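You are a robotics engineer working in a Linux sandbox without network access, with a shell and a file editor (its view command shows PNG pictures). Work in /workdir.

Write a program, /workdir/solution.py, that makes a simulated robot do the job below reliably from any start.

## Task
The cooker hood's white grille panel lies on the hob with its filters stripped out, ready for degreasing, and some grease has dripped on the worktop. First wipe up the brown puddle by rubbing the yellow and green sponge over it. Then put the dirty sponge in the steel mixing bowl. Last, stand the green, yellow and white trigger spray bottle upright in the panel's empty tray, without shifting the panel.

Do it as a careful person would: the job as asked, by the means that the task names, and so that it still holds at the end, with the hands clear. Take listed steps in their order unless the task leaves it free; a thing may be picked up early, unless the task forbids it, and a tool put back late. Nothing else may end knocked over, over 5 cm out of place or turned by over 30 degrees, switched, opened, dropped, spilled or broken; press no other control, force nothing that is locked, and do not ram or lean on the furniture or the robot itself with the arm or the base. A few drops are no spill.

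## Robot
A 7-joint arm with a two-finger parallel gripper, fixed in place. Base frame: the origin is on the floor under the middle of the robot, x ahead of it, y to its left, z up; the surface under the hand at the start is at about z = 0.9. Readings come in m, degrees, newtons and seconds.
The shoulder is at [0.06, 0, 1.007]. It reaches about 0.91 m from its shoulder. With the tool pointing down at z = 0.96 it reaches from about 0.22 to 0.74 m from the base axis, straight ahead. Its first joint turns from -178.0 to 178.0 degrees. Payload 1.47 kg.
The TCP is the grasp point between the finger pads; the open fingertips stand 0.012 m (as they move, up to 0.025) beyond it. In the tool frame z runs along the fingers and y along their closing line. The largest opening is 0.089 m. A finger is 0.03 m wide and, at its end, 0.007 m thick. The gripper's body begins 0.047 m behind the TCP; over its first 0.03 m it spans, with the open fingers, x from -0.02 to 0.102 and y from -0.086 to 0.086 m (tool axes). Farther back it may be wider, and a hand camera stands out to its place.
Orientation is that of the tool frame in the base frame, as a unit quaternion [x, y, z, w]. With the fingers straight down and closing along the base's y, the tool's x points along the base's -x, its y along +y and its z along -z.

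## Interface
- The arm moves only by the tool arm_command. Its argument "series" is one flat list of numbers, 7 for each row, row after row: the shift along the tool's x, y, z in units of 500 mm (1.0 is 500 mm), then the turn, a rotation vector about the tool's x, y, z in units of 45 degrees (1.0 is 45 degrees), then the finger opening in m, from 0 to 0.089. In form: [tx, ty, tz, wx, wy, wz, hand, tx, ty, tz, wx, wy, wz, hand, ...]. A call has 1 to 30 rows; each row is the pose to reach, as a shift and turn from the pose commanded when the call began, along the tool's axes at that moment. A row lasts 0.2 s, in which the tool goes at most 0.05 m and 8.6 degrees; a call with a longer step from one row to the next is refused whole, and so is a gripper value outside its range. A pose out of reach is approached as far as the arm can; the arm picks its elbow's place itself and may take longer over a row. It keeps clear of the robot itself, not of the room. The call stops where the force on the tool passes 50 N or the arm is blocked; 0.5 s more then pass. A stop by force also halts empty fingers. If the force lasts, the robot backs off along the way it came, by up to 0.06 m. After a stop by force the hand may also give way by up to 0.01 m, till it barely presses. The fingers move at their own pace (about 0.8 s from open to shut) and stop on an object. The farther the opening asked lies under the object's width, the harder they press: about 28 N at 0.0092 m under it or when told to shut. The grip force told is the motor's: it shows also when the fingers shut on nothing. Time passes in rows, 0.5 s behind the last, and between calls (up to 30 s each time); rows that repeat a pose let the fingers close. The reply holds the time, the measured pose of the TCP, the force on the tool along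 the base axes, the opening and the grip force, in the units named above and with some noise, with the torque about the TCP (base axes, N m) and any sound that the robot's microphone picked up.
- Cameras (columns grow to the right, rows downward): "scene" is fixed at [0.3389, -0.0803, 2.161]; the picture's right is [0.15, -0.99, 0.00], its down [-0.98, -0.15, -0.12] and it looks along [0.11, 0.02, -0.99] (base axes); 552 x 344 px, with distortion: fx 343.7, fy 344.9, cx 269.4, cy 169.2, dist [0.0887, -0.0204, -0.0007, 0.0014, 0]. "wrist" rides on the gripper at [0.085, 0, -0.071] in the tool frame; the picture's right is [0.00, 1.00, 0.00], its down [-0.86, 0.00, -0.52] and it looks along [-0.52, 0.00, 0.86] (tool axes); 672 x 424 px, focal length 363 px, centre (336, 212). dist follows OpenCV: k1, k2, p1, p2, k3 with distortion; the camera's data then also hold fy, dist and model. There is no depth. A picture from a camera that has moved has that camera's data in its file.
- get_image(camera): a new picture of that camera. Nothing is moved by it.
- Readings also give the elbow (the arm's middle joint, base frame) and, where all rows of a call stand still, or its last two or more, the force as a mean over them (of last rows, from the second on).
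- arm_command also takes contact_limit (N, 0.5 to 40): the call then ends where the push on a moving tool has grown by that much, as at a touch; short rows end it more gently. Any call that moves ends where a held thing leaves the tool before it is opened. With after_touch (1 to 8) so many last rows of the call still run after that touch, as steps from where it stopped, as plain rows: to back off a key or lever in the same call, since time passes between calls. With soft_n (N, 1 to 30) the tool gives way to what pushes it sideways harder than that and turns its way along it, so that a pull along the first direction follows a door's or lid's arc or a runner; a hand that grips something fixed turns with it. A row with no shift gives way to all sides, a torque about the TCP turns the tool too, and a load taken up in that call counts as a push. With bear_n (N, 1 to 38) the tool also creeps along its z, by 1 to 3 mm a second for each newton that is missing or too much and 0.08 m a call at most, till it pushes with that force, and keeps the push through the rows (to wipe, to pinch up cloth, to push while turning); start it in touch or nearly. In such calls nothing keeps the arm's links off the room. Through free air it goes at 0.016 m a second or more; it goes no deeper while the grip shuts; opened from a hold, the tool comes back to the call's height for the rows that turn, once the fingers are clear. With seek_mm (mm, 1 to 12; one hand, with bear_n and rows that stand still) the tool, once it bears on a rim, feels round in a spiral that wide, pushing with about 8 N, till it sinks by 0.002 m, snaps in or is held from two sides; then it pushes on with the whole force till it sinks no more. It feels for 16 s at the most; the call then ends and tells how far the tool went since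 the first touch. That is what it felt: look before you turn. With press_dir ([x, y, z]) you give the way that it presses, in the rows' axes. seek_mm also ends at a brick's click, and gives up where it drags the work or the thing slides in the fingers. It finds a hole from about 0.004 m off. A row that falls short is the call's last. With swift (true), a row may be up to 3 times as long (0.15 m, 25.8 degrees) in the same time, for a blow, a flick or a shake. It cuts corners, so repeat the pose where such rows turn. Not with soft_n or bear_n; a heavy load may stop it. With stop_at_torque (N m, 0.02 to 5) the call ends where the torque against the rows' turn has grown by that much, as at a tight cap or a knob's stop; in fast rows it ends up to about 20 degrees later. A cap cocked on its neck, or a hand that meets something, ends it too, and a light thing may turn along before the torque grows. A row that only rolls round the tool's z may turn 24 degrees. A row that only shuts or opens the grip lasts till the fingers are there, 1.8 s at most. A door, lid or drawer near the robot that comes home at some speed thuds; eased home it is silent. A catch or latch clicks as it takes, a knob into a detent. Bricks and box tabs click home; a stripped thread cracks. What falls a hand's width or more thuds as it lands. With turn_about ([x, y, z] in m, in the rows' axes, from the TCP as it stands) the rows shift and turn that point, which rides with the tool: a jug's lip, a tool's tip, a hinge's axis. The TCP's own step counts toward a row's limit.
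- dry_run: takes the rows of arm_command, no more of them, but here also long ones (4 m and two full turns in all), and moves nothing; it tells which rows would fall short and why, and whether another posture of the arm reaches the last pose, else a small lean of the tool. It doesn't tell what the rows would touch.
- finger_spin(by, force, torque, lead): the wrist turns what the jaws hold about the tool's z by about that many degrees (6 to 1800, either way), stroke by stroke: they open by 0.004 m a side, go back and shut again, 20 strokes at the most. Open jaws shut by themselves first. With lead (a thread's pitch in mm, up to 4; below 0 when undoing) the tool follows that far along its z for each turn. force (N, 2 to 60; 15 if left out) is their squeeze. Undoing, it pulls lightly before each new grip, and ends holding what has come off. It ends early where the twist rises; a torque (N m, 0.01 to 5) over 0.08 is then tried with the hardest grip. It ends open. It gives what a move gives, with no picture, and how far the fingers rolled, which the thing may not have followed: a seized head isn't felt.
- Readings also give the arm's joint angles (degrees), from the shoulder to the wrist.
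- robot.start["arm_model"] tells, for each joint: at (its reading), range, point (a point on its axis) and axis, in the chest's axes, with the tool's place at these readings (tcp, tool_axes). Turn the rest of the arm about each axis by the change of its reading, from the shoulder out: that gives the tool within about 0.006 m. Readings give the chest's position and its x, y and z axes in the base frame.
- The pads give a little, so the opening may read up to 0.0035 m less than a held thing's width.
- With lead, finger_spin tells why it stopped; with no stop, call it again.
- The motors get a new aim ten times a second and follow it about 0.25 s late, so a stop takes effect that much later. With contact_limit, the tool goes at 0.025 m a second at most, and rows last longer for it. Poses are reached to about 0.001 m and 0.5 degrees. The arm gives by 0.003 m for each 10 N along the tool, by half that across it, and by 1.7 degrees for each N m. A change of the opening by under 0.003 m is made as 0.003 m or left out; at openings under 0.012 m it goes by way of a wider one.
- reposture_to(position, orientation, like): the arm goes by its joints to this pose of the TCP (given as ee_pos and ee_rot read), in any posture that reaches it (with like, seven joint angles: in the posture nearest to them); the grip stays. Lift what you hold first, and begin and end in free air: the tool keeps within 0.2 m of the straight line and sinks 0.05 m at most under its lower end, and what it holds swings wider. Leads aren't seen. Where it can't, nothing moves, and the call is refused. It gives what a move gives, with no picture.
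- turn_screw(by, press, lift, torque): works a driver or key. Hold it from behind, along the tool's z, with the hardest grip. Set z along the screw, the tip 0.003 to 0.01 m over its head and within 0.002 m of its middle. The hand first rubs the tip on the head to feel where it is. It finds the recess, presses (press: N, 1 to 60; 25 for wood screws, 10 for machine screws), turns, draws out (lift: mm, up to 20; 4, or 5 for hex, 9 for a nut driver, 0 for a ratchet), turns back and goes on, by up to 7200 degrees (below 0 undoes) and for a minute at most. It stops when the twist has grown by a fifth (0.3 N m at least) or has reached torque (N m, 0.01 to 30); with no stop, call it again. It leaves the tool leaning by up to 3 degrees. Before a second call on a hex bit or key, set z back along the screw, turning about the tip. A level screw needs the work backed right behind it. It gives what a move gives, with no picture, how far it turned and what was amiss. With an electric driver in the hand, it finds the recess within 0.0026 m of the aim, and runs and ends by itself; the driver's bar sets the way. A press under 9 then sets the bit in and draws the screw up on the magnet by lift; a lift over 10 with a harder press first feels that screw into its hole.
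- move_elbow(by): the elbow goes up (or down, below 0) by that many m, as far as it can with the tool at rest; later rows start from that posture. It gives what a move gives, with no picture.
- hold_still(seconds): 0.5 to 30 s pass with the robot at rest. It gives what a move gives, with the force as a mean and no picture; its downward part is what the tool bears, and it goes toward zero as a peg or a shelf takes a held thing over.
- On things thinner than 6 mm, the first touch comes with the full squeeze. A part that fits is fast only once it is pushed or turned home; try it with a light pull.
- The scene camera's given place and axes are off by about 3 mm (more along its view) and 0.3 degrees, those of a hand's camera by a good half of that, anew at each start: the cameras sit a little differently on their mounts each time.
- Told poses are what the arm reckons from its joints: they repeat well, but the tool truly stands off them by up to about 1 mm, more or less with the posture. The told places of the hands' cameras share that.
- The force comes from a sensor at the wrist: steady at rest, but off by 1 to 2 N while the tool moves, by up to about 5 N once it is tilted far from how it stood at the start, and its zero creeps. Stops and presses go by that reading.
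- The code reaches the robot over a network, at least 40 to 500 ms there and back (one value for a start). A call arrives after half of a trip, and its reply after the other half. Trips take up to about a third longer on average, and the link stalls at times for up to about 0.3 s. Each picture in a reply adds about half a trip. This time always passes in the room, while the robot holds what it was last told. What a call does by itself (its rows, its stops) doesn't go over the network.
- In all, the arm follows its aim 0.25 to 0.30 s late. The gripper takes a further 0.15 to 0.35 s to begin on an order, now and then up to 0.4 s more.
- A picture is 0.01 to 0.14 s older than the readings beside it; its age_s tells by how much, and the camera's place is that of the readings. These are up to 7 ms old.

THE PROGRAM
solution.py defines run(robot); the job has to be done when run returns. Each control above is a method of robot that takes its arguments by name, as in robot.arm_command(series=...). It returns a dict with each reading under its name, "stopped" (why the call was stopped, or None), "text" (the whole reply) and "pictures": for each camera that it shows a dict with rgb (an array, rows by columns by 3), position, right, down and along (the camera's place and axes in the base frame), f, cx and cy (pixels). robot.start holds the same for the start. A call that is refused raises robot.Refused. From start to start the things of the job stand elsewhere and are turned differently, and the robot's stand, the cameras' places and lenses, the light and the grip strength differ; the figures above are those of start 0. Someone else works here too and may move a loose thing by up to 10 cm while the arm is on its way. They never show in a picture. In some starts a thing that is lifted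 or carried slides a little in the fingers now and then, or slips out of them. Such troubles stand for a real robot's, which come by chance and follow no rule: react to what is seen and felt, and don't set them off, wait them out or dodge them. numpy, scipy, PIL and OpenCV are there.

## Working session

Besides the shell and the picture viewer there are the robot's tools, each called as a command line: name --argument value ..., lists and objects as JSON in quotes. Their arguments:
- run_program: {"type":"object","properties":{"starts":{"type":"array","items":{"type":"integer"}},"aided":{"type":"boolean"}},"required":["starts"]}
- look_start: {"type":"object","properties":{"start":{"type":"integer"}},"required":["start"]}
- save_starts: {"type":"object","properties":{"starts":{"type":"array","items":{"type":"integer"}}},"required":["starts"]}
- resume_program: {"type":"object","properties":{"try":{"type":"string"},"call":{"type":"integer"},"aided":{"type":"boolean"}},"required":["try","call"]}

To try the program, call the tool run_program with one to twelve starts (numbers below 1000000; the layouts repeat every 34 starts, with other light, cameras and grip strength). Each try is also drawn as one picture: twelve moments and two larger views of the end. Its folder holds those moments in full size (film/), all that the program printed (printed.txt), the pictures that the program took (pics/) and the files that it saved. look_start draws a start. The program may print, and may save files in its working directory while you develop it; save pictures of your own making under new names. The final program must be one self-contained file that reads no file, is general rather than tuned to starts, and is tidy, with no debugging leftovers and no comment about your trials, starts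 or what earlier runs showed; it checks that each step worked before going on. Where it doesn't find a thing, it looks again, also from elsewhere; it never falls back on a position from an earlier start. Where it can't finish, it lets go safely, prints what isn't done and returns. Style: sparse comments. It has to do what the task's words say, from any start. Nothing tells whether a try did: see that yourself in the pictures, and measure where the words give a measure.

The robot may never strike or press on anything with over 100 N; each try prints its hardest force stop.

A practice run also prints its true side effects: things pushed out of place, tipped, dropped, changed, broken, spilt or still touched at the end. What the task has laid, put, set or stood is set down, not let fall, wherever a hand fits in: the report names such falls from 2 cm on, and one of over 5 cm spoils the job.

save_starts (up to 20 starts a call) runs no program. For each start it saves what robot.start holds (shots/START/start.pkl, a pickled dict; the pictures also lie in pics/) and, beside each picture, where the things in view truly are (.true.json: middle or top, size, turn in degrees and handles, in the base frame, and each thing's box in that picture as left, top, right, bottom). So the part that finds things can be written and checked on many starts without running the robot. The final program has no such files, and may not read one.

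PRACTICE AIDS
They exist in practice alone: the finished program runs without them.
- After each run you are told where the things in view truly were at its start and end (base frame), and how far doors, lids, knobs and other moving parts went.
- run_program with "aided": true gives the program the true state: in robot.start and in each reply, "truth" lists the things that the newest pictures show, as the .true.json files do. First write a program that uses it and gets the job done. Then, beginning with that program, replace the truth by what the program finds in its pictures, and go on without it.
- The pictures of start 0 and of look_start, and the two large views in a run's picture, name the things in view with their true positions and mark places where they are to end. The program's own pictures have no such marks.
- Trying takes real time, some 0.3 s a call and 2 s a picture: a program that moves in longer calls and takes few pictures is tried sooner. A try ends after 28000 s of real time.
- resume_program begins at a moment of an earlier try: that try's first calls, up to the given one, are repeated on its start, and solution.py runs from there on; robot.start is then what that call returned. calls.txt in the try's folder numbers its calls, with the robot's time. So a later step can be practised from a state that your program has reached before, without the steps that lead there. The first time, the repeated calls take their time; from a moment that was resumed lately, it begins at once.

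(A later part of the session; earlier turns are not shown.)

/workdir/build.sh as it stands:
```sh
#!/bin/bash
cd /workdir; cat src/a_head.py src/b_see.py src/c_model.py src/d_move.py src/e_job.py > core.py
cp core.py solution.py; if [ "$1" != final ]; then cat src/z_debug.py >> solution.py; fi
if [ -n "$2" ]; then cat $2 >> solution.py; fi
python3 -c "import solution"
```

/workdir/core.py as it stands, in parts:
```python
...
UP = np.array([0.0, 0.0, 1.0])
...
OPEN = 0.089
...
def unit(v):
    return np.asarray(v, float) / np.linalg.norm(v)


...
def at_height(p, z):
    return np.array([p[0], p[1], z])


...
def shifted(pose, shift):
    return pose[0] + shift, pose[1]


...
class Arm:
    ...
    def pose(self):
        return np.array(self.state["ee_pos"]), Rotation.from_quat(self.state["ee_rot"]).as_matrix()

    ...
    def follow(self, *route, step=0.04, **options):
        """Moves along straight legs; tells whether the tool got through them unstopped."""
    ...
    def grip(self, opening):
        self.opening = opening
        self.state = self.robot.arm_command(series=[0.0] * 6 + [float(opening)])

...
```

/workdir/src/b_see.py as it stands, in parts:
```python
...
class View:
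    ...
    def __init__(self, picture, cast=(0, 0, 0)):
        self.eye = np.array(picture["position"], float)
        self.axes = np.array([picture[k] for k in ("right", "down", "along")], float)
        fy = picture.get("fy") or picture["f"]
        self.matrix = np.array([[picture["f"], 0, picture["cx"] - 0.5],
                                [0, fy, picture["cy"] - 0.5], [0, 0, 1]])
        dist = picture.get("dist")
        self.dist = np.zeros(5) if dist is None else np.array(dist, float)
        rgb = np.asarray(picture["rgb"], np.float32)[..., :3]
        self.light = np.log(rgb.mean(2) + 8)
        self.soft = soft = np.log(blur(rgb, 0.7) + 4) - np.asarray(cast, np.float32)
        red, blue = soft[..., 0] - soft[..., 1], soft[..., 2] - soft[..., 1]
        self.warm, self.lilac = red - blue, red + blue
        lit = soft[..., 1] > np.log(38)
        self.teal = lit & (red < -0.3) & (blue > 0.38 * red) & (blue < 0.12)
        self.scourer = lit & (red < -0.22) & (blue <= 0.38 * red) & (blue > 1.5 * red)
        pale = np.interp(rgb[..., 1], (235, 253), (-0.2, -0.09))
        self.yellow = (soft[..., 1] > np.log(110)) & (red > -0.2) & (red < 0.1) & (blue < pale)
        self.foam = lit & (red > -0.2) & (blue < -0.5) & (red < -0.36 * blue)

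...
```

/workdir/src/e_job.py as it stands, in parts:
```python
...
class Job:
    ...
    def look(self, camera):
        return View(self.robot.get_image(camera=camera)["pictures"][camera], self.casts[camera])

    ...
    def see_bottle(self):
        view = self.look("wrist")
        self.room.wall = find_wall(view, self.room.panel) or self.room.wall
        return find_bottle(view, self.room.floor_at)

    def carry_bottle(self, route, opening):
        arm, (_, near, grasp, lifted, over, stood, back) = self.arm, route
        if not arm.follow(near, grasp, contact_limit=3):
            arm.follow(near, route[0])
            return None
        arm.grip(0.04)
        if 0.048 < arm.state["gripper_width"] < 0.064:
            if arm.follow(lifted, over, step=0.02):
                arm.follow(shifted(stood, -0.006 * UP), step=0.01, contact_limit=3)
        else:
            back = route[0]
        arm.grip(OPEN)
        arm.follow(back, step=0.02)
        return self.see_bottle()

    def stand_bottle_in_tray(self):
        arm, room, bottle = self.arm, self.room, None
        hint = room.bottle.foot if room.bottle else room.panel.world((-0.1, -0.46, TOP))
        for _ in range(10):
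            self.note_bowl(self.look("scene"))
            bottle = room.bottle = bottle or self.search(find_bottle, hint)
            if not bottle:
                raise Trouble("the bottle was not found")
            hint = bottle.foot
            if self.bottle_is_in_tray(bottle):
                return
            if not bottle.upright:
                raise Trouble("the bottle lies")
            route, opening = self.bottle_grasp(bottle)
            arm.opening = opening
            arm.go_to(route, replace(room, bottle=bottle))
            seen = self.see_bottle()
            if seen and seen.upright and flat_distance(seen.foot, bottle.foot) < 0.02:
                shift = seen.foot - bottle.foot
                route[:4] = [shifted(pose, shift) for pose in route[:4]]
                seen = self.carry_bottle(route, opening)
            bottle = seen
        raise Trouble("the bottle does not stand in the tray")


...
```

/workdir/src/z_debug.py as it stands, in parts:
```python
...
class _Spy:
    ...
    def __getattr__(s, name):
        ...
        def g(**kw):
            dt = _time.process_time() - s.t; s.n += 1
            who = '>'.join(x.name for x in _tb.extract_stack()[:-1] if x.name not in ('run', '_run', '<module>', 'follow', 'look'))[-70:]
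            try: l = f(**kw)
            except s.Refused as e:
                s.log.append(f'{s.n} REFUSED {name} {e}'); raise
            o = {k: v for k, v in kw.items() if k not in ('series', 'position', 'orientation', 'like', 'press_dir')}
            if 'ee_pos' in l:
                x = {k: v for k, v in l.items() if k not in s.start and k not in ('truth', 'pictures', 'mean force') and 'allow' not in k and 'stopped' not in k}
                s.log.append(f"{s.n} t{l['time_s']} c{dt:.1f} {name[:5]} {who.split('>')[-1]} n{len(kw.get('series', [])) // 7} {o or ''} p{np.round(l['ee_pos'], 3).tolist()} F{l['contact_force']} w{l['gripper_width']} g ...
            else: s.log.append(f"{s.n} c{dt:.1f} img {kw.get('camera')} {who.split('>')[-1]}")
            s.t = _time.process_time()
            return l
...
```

View /tmp/m.png

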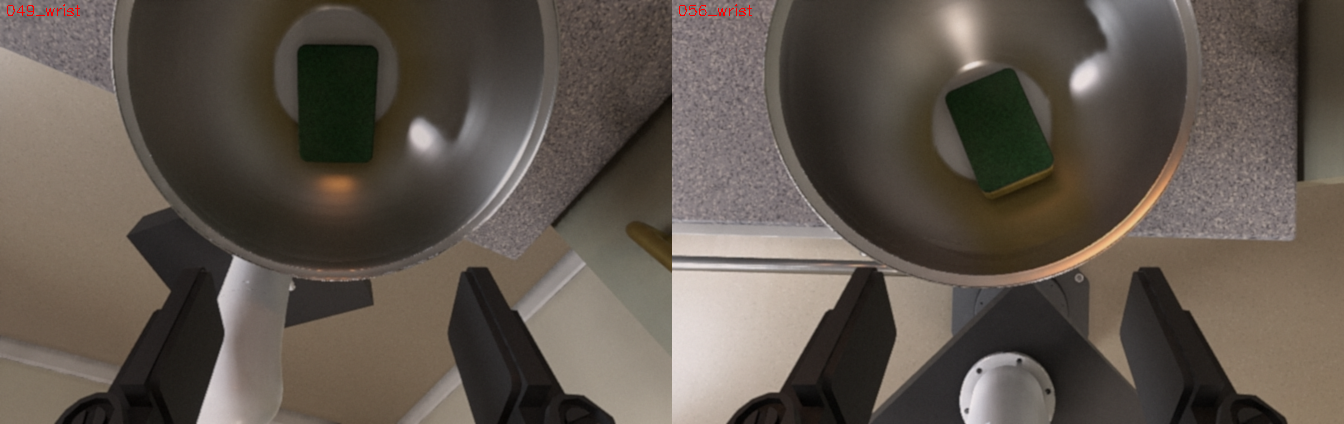

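```bash
cd /workdir && python3 - <<'E'
import re
s=open('src/b_see.py').read()
s=s.replace("self.scourer = lit & (red < -0.22)","self.scourer = (soft[..., 1] > np.log(19)) & (red < -0.22)")
open('src/b_see.py','w').write(s)
E
./build.sh; python3 - scene sponge < tsee.py | tail -8; for s in 2 30; do echo == $s; grep -v 'find_bowl\|img scene' runs/010_start$s/log.txt | cut -c1-175; done
```

```text
sponge t 0.03 missing []
  med [1.  2.8 0.1 0.  5.6] sd [5.1 4.8 1.4 0.  3.3]
  bad []
== 2
      find_panel -> Panel(centre=([0.809, 0.246, 0.947]), yaw=(-0.004684746559109554))
      find_wall -> -0.6220000000000002
      find_bottle -> Bottle(foot=([ 0.753, -0.315,  0.9  ]), axis=([0., 0., 1.]), fit=(0.8149318042426612))
      find_puddle -> 571 pts
      find_puddle -> 572 pts
      find_sponge -> Sponge(centre=([0.501, 0.664, 0.915]), yaw=(1.9279776901592085), size=([0.09 , 0.06 , 0.031]), fit=(0.8682384363651234))
3 t4.5 c0.2 repos reposture n0  p[0.458,0.599,1.056] F[0.0,0.0,-0.2] w0.0888 g0.0 q[20,34,51,80,-37,46,20]  
4 c0.0 img wrist view_from_above
      find_sponge -> Sponge(centre=([0.499, 0.66 , 0.915]), yaw=(1.954831476008982), size=([0.09 , 0.06 , 0.031]), fit=(0.8762589927457171))
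5 t6.7 c0.3 arm_c grip n1  p[0.458,0.599,1.056] F[-0.1,0.0,0.0] w0.004 g0.0 q[20,34,51,80,-37,46,20]  
6 t8.3 c0.0 arm_c go_to n4  p[0.497,0.658,0.996] F[-0.2,0.4,-0.1] w0.004 g0.0 q[45,62,41,32,-40,69,10]  
7 t11.2 c0.0 arm_c drag_sponge n6 {'contact_limit': 4} p[0.498,0.658,0.955] F[-0.5,-0.6,3.2] w0.0 g1.0 q[40,60,41,45,-40,60,13] stopped in row 6: the force on the tool changed
8 t15.2 c0.0 arm_c drag_sponge n17 {'bear_n': 5} p[0.41,0.486,0.951] F[0.8,1.9,4.9] w0.0 g0.0 q[1,19,56,114,-26,33,16]  
9 t16.4 c0.0 arm_c drag_sponge n3  p[0.408,0.486,1.009] F[-0.1,0.0,0.2] w0.004 g0.1 q[-3,14,62,110,-18,41,10]  
      find_sponge -> None
12 t18.8 c0.1 arm_c go_to n7  p[0.352,0.406,1.2] F[0.0,0.1,-0.2] w0.004 g0.1 q[-3,-28,43,109,29,61,-20]  
13 c0.0 img wrist view_from_above
      find_sponge -> Sponge(centre=([0.412, 0.49 , 0.915]), yaw=(2.0304255336149315), size=([0.09 , 0.06 , 0.031]), fit=(0.9301855592632398))
14 t21.8 c0.1 arm_c go_to n10  p[0.413,0.49,1.006] F[-0.2,-0.1,0.0] w0.0861 g0.1 q[20,36,52,74,-28,83,-46]  
15 c0.0 img wrist pick_sponge
      find_sponge -> Sponge(centre=([0.41 , 0.487, 0.915]), yaw=(2.00636527338424), size=([0.09 , 0.06 , 0.031]), fit=(0.9131079130723019))
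16 t23.1 c0.2 arm_c go_to n2  p[0.409,0.487,1.008] F[0.1,-0.1,-0.1] w0.0861 g0.1 q[19,35,53,76,-27,82,-46]  
17 t24.4 c0.0 arm_c take_sponge n3  p[0.41,0.487,0.961] F[0.0,-0.2,0.0] w0.0861 g0.0 q[16,36,53,82,-29,76,-44]  
18 t26.1 c0.0 arm_c take_sponge n1 {'contact_limit': 4} p[0.41,0.488,0.932] F[-0.1,-0.3,0.0] w0.0861 g0.0 q[16,37,52,86,-30,72,-42]  
19 t27.8 c0.0 arm_c grip n1  p[0.41,0.488,0.935] F[-0.2,-0.8,4.0] w0.0424 g8.7 q[16,37,52,85,-30,72,-42]  
20 t28.8 c0.0 arm_c take_sponge n2  p[0.41,0.486,0.959] F[-0.1,0.0,-0.2] w0.0416 g7.6 q[17,36,52,82,-29,76,-44]  
21 t31.7 c0.1 arm_c go_to n11  p[0.42,0.501,1.089] F[0.2,-0.2,0.1] w0.0416 g7.5 q[29,45,60,46,-39,104,-126]  
22 c0.0 img wrist grease_left
      find_grease -> 1703 pts
24 t36.0 c0.8 arm_c go_to n13  p[0.49,0.437,0.964] F[-0.1,0.1,-0.3] w0.0416 g7.5 q[12,38,49,77,-28,78,-44]  
25 t38.1 c0.0 arm_c rub n5 {'contact_limit': 3} p[0.49,0.438,0.938] F[0.0,0.1,1.3] w0.0419 g8.1 q[11,39,50,80,-30,74,-42] stopped in row 5: the force on the tool changed by as
26 t43.5 c0.0 arm_c rub n24 {'bear_n': 5} p[0.474,0.431,0.934] F[2.1,0.5,4.3] w0.0424 g8.7 q[10,35,49,86,-28,71,-42]  
27 t48.7 c0.0 arm_c rub n23 {'bear_n': 5} p[0.452,0.428,0.934] F[2.0,0.3,4.6] w0.0424 g8.9 q[9,31,49,91,-25,69,-42]  
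28 t54.1 c0.0 arm_c rub n24 {'bear_n': 5} p[0.434,0.422,0.934] F[2.1,0.6,4.7] w0.0424 g9.4 q[8,27,49,97,-22,66,-42]  
29 t59.4 c0.0 arm_c rub n23 {'bear_n': 5} p[0.414,0.418,0.934] F[2.4,0.3,4.9] w0.0424 g9.5 q[7,23,49,101,-20,64,-42]  
30 t64.4 c0.0 arm_c rub n22 {'bear_n': 5} p[0.414,0.416,0.934] F[0.1,-2.5,4.9] w0.0424 g8.9 q[8,23,48,101,-19,64,-42]  
31 t65.6 c0.0 arm_c rub n3  p[0.412,0.418,0.971] F[-0.1,-0.1,-0.4] w0.0416 g7.5 q[8,21,49,97,-17,70,-44]  
32 t68.5 c0.1 arm_c go_to n11  p[0.403,0.496,1.09] F[0.0,-0.5,-0.5] w0.0416 g7.2 q[36,33,34,56,-18,96,34]  
33 c0.0 img wrist grease_left
      find_grease -> 0 pts
35 t72.1 c0.1 arm_c go_to n13  p[0.448,0.056,1.088] F[0.0,0.1,-0.2] w0.0416 g7.5 q[-2,-17,9,114,2,83,-34]  
37 t79.1 c0.0 arm_c put_sponge_in_bowl n4 {'contact_limit': 2.5} p[0.448,0.057,0.944] F[0.3,0.4,1.4] w0.0419 g8.7 q[-4,-14,12,135,3,58,-34] stopped in row 4: the force on the 
38 t80.3 c0.0 arm_c grip n1  p[0.449,0.056,0.943] F[0.1,-0.3,-0.4] w0.0749 g0.0 q[-4,-14,12,135,3,58,-34]  
39 t82.4 c0.0 arm_c put_sponge_in_bowl n7  p[0.449,0.056,1.176] F[-0.1,-0.3,-0.1] w0.0749 g0.1 q[-4,-13,10,96,2,97,-34]  
40 c0.0 img wrist sponge_is_in_bowl
      find_bottle -> Bottle(foot=([ 0.753, -0.315,  0.9  ]), axis=([0., 0., 1.]), fit=(0.8072531377033637))
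43 t87.0 c0.4 arm_c go_to n16  p[0.679,-0.211,1.091] F[0.1,-0.2,-0.6] w0.0888 g0.0 q[-51,13,47,111,-105,53,116]  
44 c0.0 img wrist see_bottle
      find_wall -> -0.6220000000000002
      find_bottle -> Bottle(foot=([ 0.756, -0.317,  0.9  ]), axis=([0., 0., 1.]), fit=(0.8751448747508086))
45 t93.2 c0.1 arm_c carry_bottle n5 {'contact_limit': 3} p[0.751,-0.311,1.042] F[0.0,0.1,-0.3] w0.0888 g0.2 q[-46,35,39,91,-118,51,114]  
46 t94.6 c0.0 arm_c grip n1  p[0.751,-0.31,1.042] F[0.7,0.7,0.4] w0.0576 g27.7 q[-46,35,39,91,-118,51,114]  
47 t101.0 c0.0 arm_c carry_bottle n29  p[0.794,0.165,1.136] F[0.4,-0.2,-4.7] w0.0576 g28.0 q[-28,32,57,90,-116,36,100]  
48 t102.7 c0.0 arm_c carry_bottle n5  p[0.801,0.246,1.135] F[0.1,-0.3,-4.5] w0.0576 g28.2 q[-20,40,58,82,-118,35,93]  
49 t105.5 c0.0 arm_c carry_bottle n6 {'contact_limit': 3} p[0.801,0.246,1.09] F[0.5,0.0,-2.5] w0.0576 g27.9 q[-20,41,56,85,-126,36,101] stopped in row 6: the force on the tool
50 t106.9 c0.0 arm_c grip n1  p[0.801,0.245,1.09] F[0.1,0.0,-0.2] w0.0888 g0.1 q[-20,41,56,85,-126,36,101]  
51 t108.9 c0.0 arm_c carry_bottle n7  p[0.702,0.24,1.109] F[0.5,0.2,-0.2] w0.0888 g0.1 q[-32,19,62,107,-122,33,115]  
52 c0.0 img wrist see_bottle
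      find_wall -> None
      find_bottle -> Bottle(foot=([0.809, 0.249, 0.947]), axis=([0., 0., 1.]), fit=(0.7608281171575506))
== 30
      find_panel -> Panel(centre=([ 0.759, -0.007,  0.947]), yaw=(-9.728002074940734e-05))
      find_wall -> -0.6220000000000002
      find_bottle -> Bottle(foot=([ 0.749, -0.388,  0.9  ]), axis=([0., 0., 1.]), fit=(0.6729635116804689))
      find_puddle -> 496 pts
      find_puddle -> 651 pts
      find_sponge -> Sponge(centre=([0.406, 0.413, 0.915]), yaw=(1.3028991028978327), size=([0.09 , 0.06 , 0.031]), fit=(0.9209434731413866))
3 t7.1 c0.2 repos reposture n0  p[0.406,0.414,1.007] F[-0.2,0.3,0.5] w0.0889 g0.0 q[-74,-26,111,94,25,77,139]  
4 c0.0 img wrist pick_sponge
      find_sponge -> Sponge(centre=([0.405, 0.413, 0.915]), yaw=(1.306569849588525), size=([0.09 , 0.06 , 0.031]), fit=(0.9090386604502456))
5 t9.0 c0.2 arm_c go_to n2  p[0.404,0.412,1.008] F[0.0,0.2,0.3] w0.0861 g0.0 q[-74,-26,111,94,24,77,139]  
6 t10.2 c0.0 arm_c take_sponge n3  p[0.405,0.412,0.962] F[0.4,0.4,0.4] w0.0861 g0.1 q[-74,-28,112,100,28,71,136]  
7 t12.1 c0.0 arm_c take_sponge n1 {'contact_limit': 4} p[0.404,0.413,0.932] F[0.0,0.2,0.0] w0.0861 g0.0 q[-74,-30,113,103,30,67,135]  
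8 t13.8 c0.0 arm_c grip n1  p[0.405,0.413,0.935] F[0.5,0.0,4.7] w0.0416 g9.2 q[-74,-30,113,103,30,67,135]  
9 t14.9 c0.0 arm_c take_sponge n2  p[0.404,0.412,0.959] F[0.0,0.0,0.1] w0.0413 g8.1 q[-74,-28,112,101,27,70,137]  
10 t17.1 c0.1 repos reposture n0  p[0.336,0.234,1.09] F[0.2,0.0,-0.3] w0.0413 g7.3 q[-40,-49,50,116,36,98,154]  
11 c0.0 img wrist grease_left
      find_grease -> 1683 pts
13 t24.3 c0.9 repos reposture n0  p[0.363,0.16,0.964] F[0.1,0.5,0.1] w0.0413 g8.1 q[80,-36,-44,140,-26,69,-114]  
14 t26.5 c0.0 arm_c rub n4 {'contact_limit': 3} p[0.363,0.16,0.938] F[0.3,-0.1,1.4] w0.0413 g8.2 q[79,-34,-46,143,-26,64,-115] stopped in row 4: the force on the tool changed 
15 t30.8 c0.0 arm_c rub n18 {'bear_n': 5} p[0.358,0.141,0.934] F[1.5,2.0,4.3] w0.0416 g9.0 q[74,-37,-44,146,-28,64,-116]  
16 t35.5 c0.0 arm_c rub n20 {'bear_n': 5} p[0.352,0.121,0.934] F[0.1,1.9,4.2] w0.0416 g9.0 q[70,-39,-42,148,-28,66,-118]  
17 t40.1 c0.0 arm_c rub n20 {'bear_n': 5} p[0.347,0.102,0.934] F[1.1,2.0,4.8] w0.0416 g9.1 q[65,-41,-41,150,-28,67,-121]  
18 t44.8 c0.0 arm_c rub n20 {'bear_n': 5} p[0.342,0.082,0.934] F[0.5,2.3,5.5] w0.0416 g9.4 q[61,-44,-40,152,-28,68,-124]  
19 t49.4 c0.0 arm_c rub n20 {'bear_n': 5} p[0.342,0.081,0.934] F[2.2,-1.1,5.1] w0.0416 g8.8 q[59,-43,-38,152,-28,67,-124]  
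20 t50.6 c0.0 arm_c rub n3  p[0.34,0.081,0.971] F[0.1,0.2,-0.2] w0.0413 g8.0 q[59,-45,-35,147,-25,74,-125]  
21 t53.1 c0.1 arm_c go_to n8  p[0.456,0.26,1.09] F[0.0,-0.1,-0.3] w0.0413 g6.9 q[73,-1,-39,98,-1,83,-132]  
22 c0.0 img wrist grease_left
      find_grease -> 0 pts
24 t56.7 c0.1 arm_c go_to n12  p[0.399,-0.153,1.087] F[0.0,0.1,0.0] w0.0413 g7.4 q[53,-43,-52,115,-32,94,-152]  
26 t63.7 c0.0 arm_c put_sponge_in_bowl n4 {'contact_limit': 2.5} p[0.401,-0.152,0.945] F[-1.1,0.5,1.6] w0.0413 g7.9 q[52,-46,-63,135,-42,74,-149] stopped in row 4: the force o
27 t65.1 c0.0 arm_c grip n1  p[0.401,-0.153,0.944] F[-0.3,0.3,0.2] w0.0752 g0.2 q[52,-46,-64,135,-42,74,-149]  
28 t67.1 c0.0 arm_c put_sponge_in_bowl n7  p[0.403,-0.153,1.175] F[0.0,0.2,0.2] w0.0752 g0.0 q[56,-36,-50,97,-28,106,-156]  
29 c0.0 img wrist sponge_is_in_bowl
      find_bottle -> Bottle(foot=([ 0.749, -0.389,  0.9  ]), axis=([0., 0., 1.]), fit=(0.6490070203747524))
32 t73.2 c1.2 repos reposture n0  p[0.65,-0.308,1.092] F[-0.7,-0.5,-0.1] w0.0752 g0.1 q[46,44,-82,104,148,8,-104]  
33 c0.0 img wrist see_bottle
      find_wall -> -0.6140000000000002
      find_bottle -> Bottle(foot=([ 0.753, -0.387,  0.9  ]), axis=([0., 0., 1.]), fit=(0.9193099201032715))
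34 t79.4 c0.1 arm_c carry_bottle n5 {'contact_limit': 3} p[0.747,-0.382,1.043] F[-0.3,-0.5,-0.1] w0.0889 g0.0 q[16,57,-61,74,142,5,-94]  
35 t81.8 c0.0 arm_c grip n1  p[0.746,-0.382,1.043] F[-1.7,-1.5,2.1] w0.0577 g27.9 q[16,57,-61,74,142,4,-94]  
36 t83.5 c0.0 arm_c carry_bottle n25  p[0.748,-0.382,1.117] F[0.4,-0.4,-0.5] w0.0399 g0.0 q[4,44,-36,68,113,-8,-86] stopped in row 5: the held thing left the tool; the command
37 t84.9 c0.0 arm_c grip n1  p[0.748,-0.382,1.118] F[-0.2,-1.1,-0.1] w0.0889 g0.1 q[4,44,-37,68,113,-8,-86]  
38 t89.8 c0.0 arm_c carry_bottle n21  p[0.652,0.004,1.109] F[-0.4,-0.1,-0.5] w0.0889 g0.1 q[99,31,-102,120,151,12,-122]  
39 c0.0 img wrist see_bottle
      find_wall -> None
      find_bottle -> None
      find_bottle -> Bottle(foot=([ 0.754, -0.385,  0.9  ]), axis=([0., 0., 1.]), fit=(0.6545498798741867))
42 t93.9 c1.0 arm_c go_to n9  p[0.654,-0.305,1.092] F[-0.5,-0.9,-0.2] w0.0889 g0.2 q[45,40,-79,102,154,6,-114]  
43 c0.0 img wrist see_bottle
      find_wall -> -0.6140000000000002
      find_bottle -> Bottle(foot=([ 0.758, -0.386,  0.9  ]), axis=([0., 0., 1.]), fit=(0.9226077362070867))
44 t100.2 c0.1 arm_c carry_bottle n5 {'contact_limit': 3} p[0.75,-0.381,1.043] F[-0.2,-0.5,-0.1] w0.0889 g0.1 q[13,56,-57,72,145,2,-100]  
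45 t102.1 c0.0 arm_c grip n1  p[0.75,-0.381,1.043] F[0.0,-0.1,0.1] w0.0567 g27.9 q[13,56,-57,72,145,3,-100]  
46 t108.6 c0.0 arm_c carry_bottle n25  p[0.751,-0.006,1.134] F[-0.5,-0.2,-5.0] w0.0567 g27.5 q[57,26,-61,94,145,3,-123]  
47 t111.2 c0.0 arm_c carry_bottle n6 {'contact_limit': 3} p[0.752,-0.007,1.095] F[-0.5,-0.6,-3.4] w0.0567 g28.3 q[60,31,-67,99,152,10,-124] stopped in row 6: the force on the 
48 t112.7 c0.0 arm_c grip n1  p[0.752,-0.006,1.096] F[-0.1,-0.4,-0.7] w0.0889 g0.1 q[61,31,-67,99,152,10,-124]  
49 t114.7 c0.0 arm_c carry_bottle n7  p[0.652,0.003,1.108] F[-0.4,-0.2,-0.7] w0.0889 g0.1 q[100,27,-102,119,156,10,-130]  
50 c0.0 img wrist see_bottle
      find_wall -> None
      find_bottle -> Bottle(foot=([ 0.761, -0.005,  0.947]), axis=([0., 0., 1.]), fit=(0.8238594146743093))
```

View /workdir/runs/010_start30/film.png

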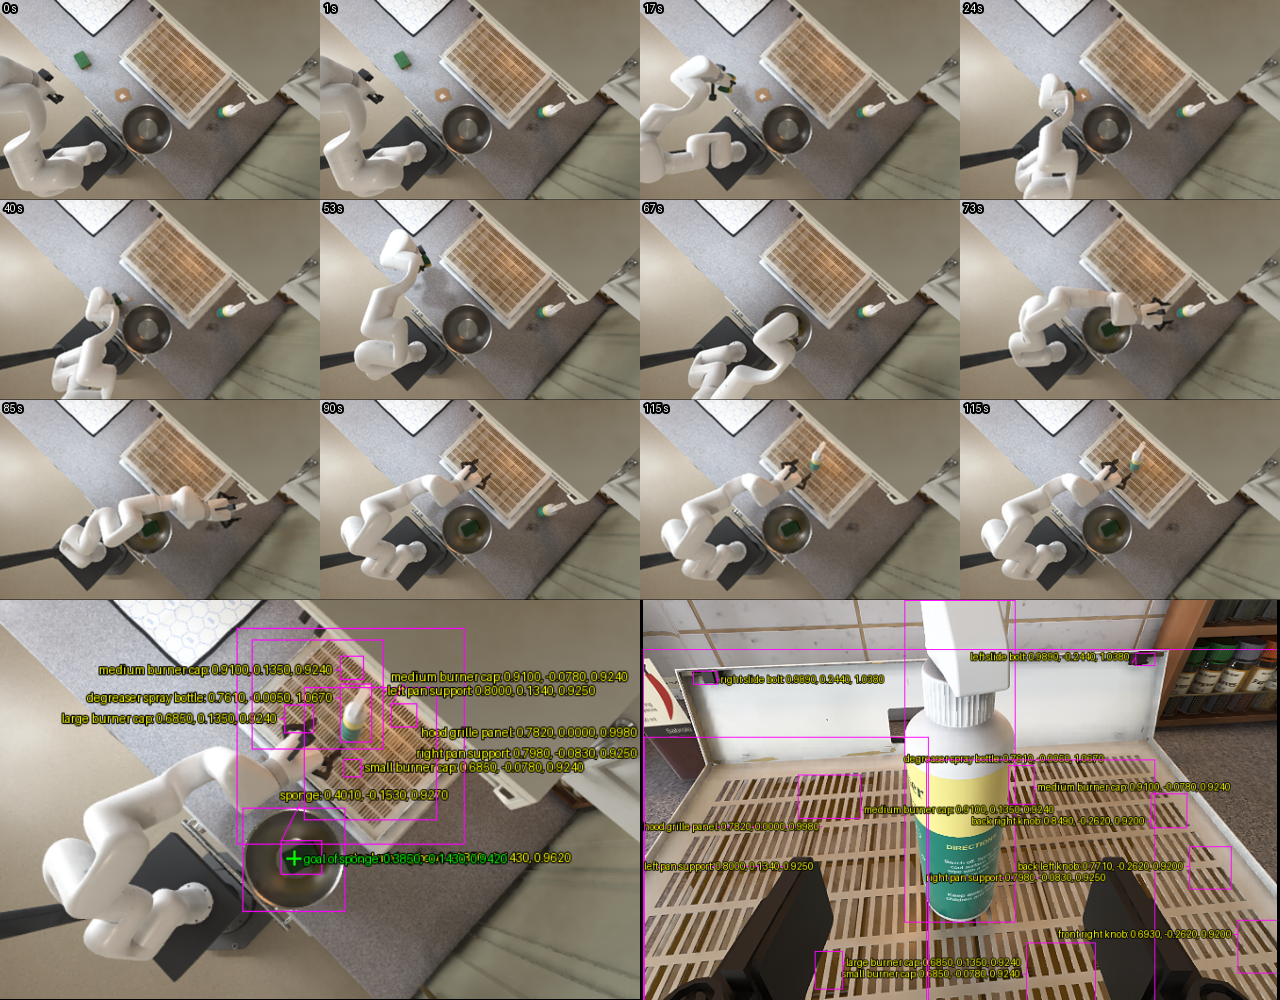

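```bash
cd /workdir && ls runs/010_start30/ runs/010_start30/film; sed -n 34,40p runs/010_start30/calls.txt | cut -c1-400; grep -n '^36 ' runs/010_start30/log.txt
```

```text
runs/010_start30/:
calls.txt
film
film.png
log.txt
pics
printed.txt
solution.py

runs/010_start30/film:
00_0s.png
01_1s.png
02_17s.png
03_24s.png
04_40s.png
05_53s.png
06_67s.png
07_73s.png
08_85s.png
09_90s.png
10_115s.png
11_115s.png
34 79.4 s arm_command
35 81.8 s arm_command
36 83.5 s arm_command
37 84.9 s arm_command
38 89.8 s arm_command
39 89.8 s get_image
40 90.0 s get_image
56:36 t83.5 c0.0 arm_c carry_bottle n25  p[0.748,-0.382,1.117] F[0.4,-0.4,-0.5] w0.0399 g0.0 q[4,44,-36,68,113,-8,-86] stopped in row 5: the held thing left the tool; the commanded pose is now the measured one 
```

```bash
cd /workdir && python3 - <<'E'
s=open('src/e_job.py').read()
old=s[s.index("        arm.grip(0.04)\n        if 0.048"):s.index("    def stand_bottle_in_tray")]
new='''        arm.grip(0.04)
        self.look("wrist")
        if 0.048 < arm.state["gripper_width"] < 0.064 and arm.follow(lifted, over, step=0.02):
            self.look("wrist")
            arm.follow(shifted(stood, -0.006 * UP), step=0.01, contact_limit=3)
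        arm.grip(OPEN)
        arm.follow(shifted(arm.pose, 0.02 * UP - 0.1 * unit(at_height(arm.pose[1][:, 2], 0))), step=0.02)
        return self.see_bottle()

'''
s=s.replace(old,new)
open('src/e_job.py','w').write(s)
d=open('src/z_debug.py').read()
d=d.replace("F{l['contact_force']} w","F{l['contact_force']} M{l['moment']} w")
open('src/z_debug.py','w').write(d)
E
./build.sh
cat > lg.sh <<'E'
#!/bin/bash
# events in logs of a run
for d in runs/$1_*; do echo "== $d $(grep -c . $d/log.txt) lines"; grep -n 'left the tool\|REFUSED\|Trouble\|Error\|out of reach\|blocked\|passed' $d/log.txt | cut -c1-${2:-230}; done
E
chmod +x lg.sh
```

```text
(no output)
```

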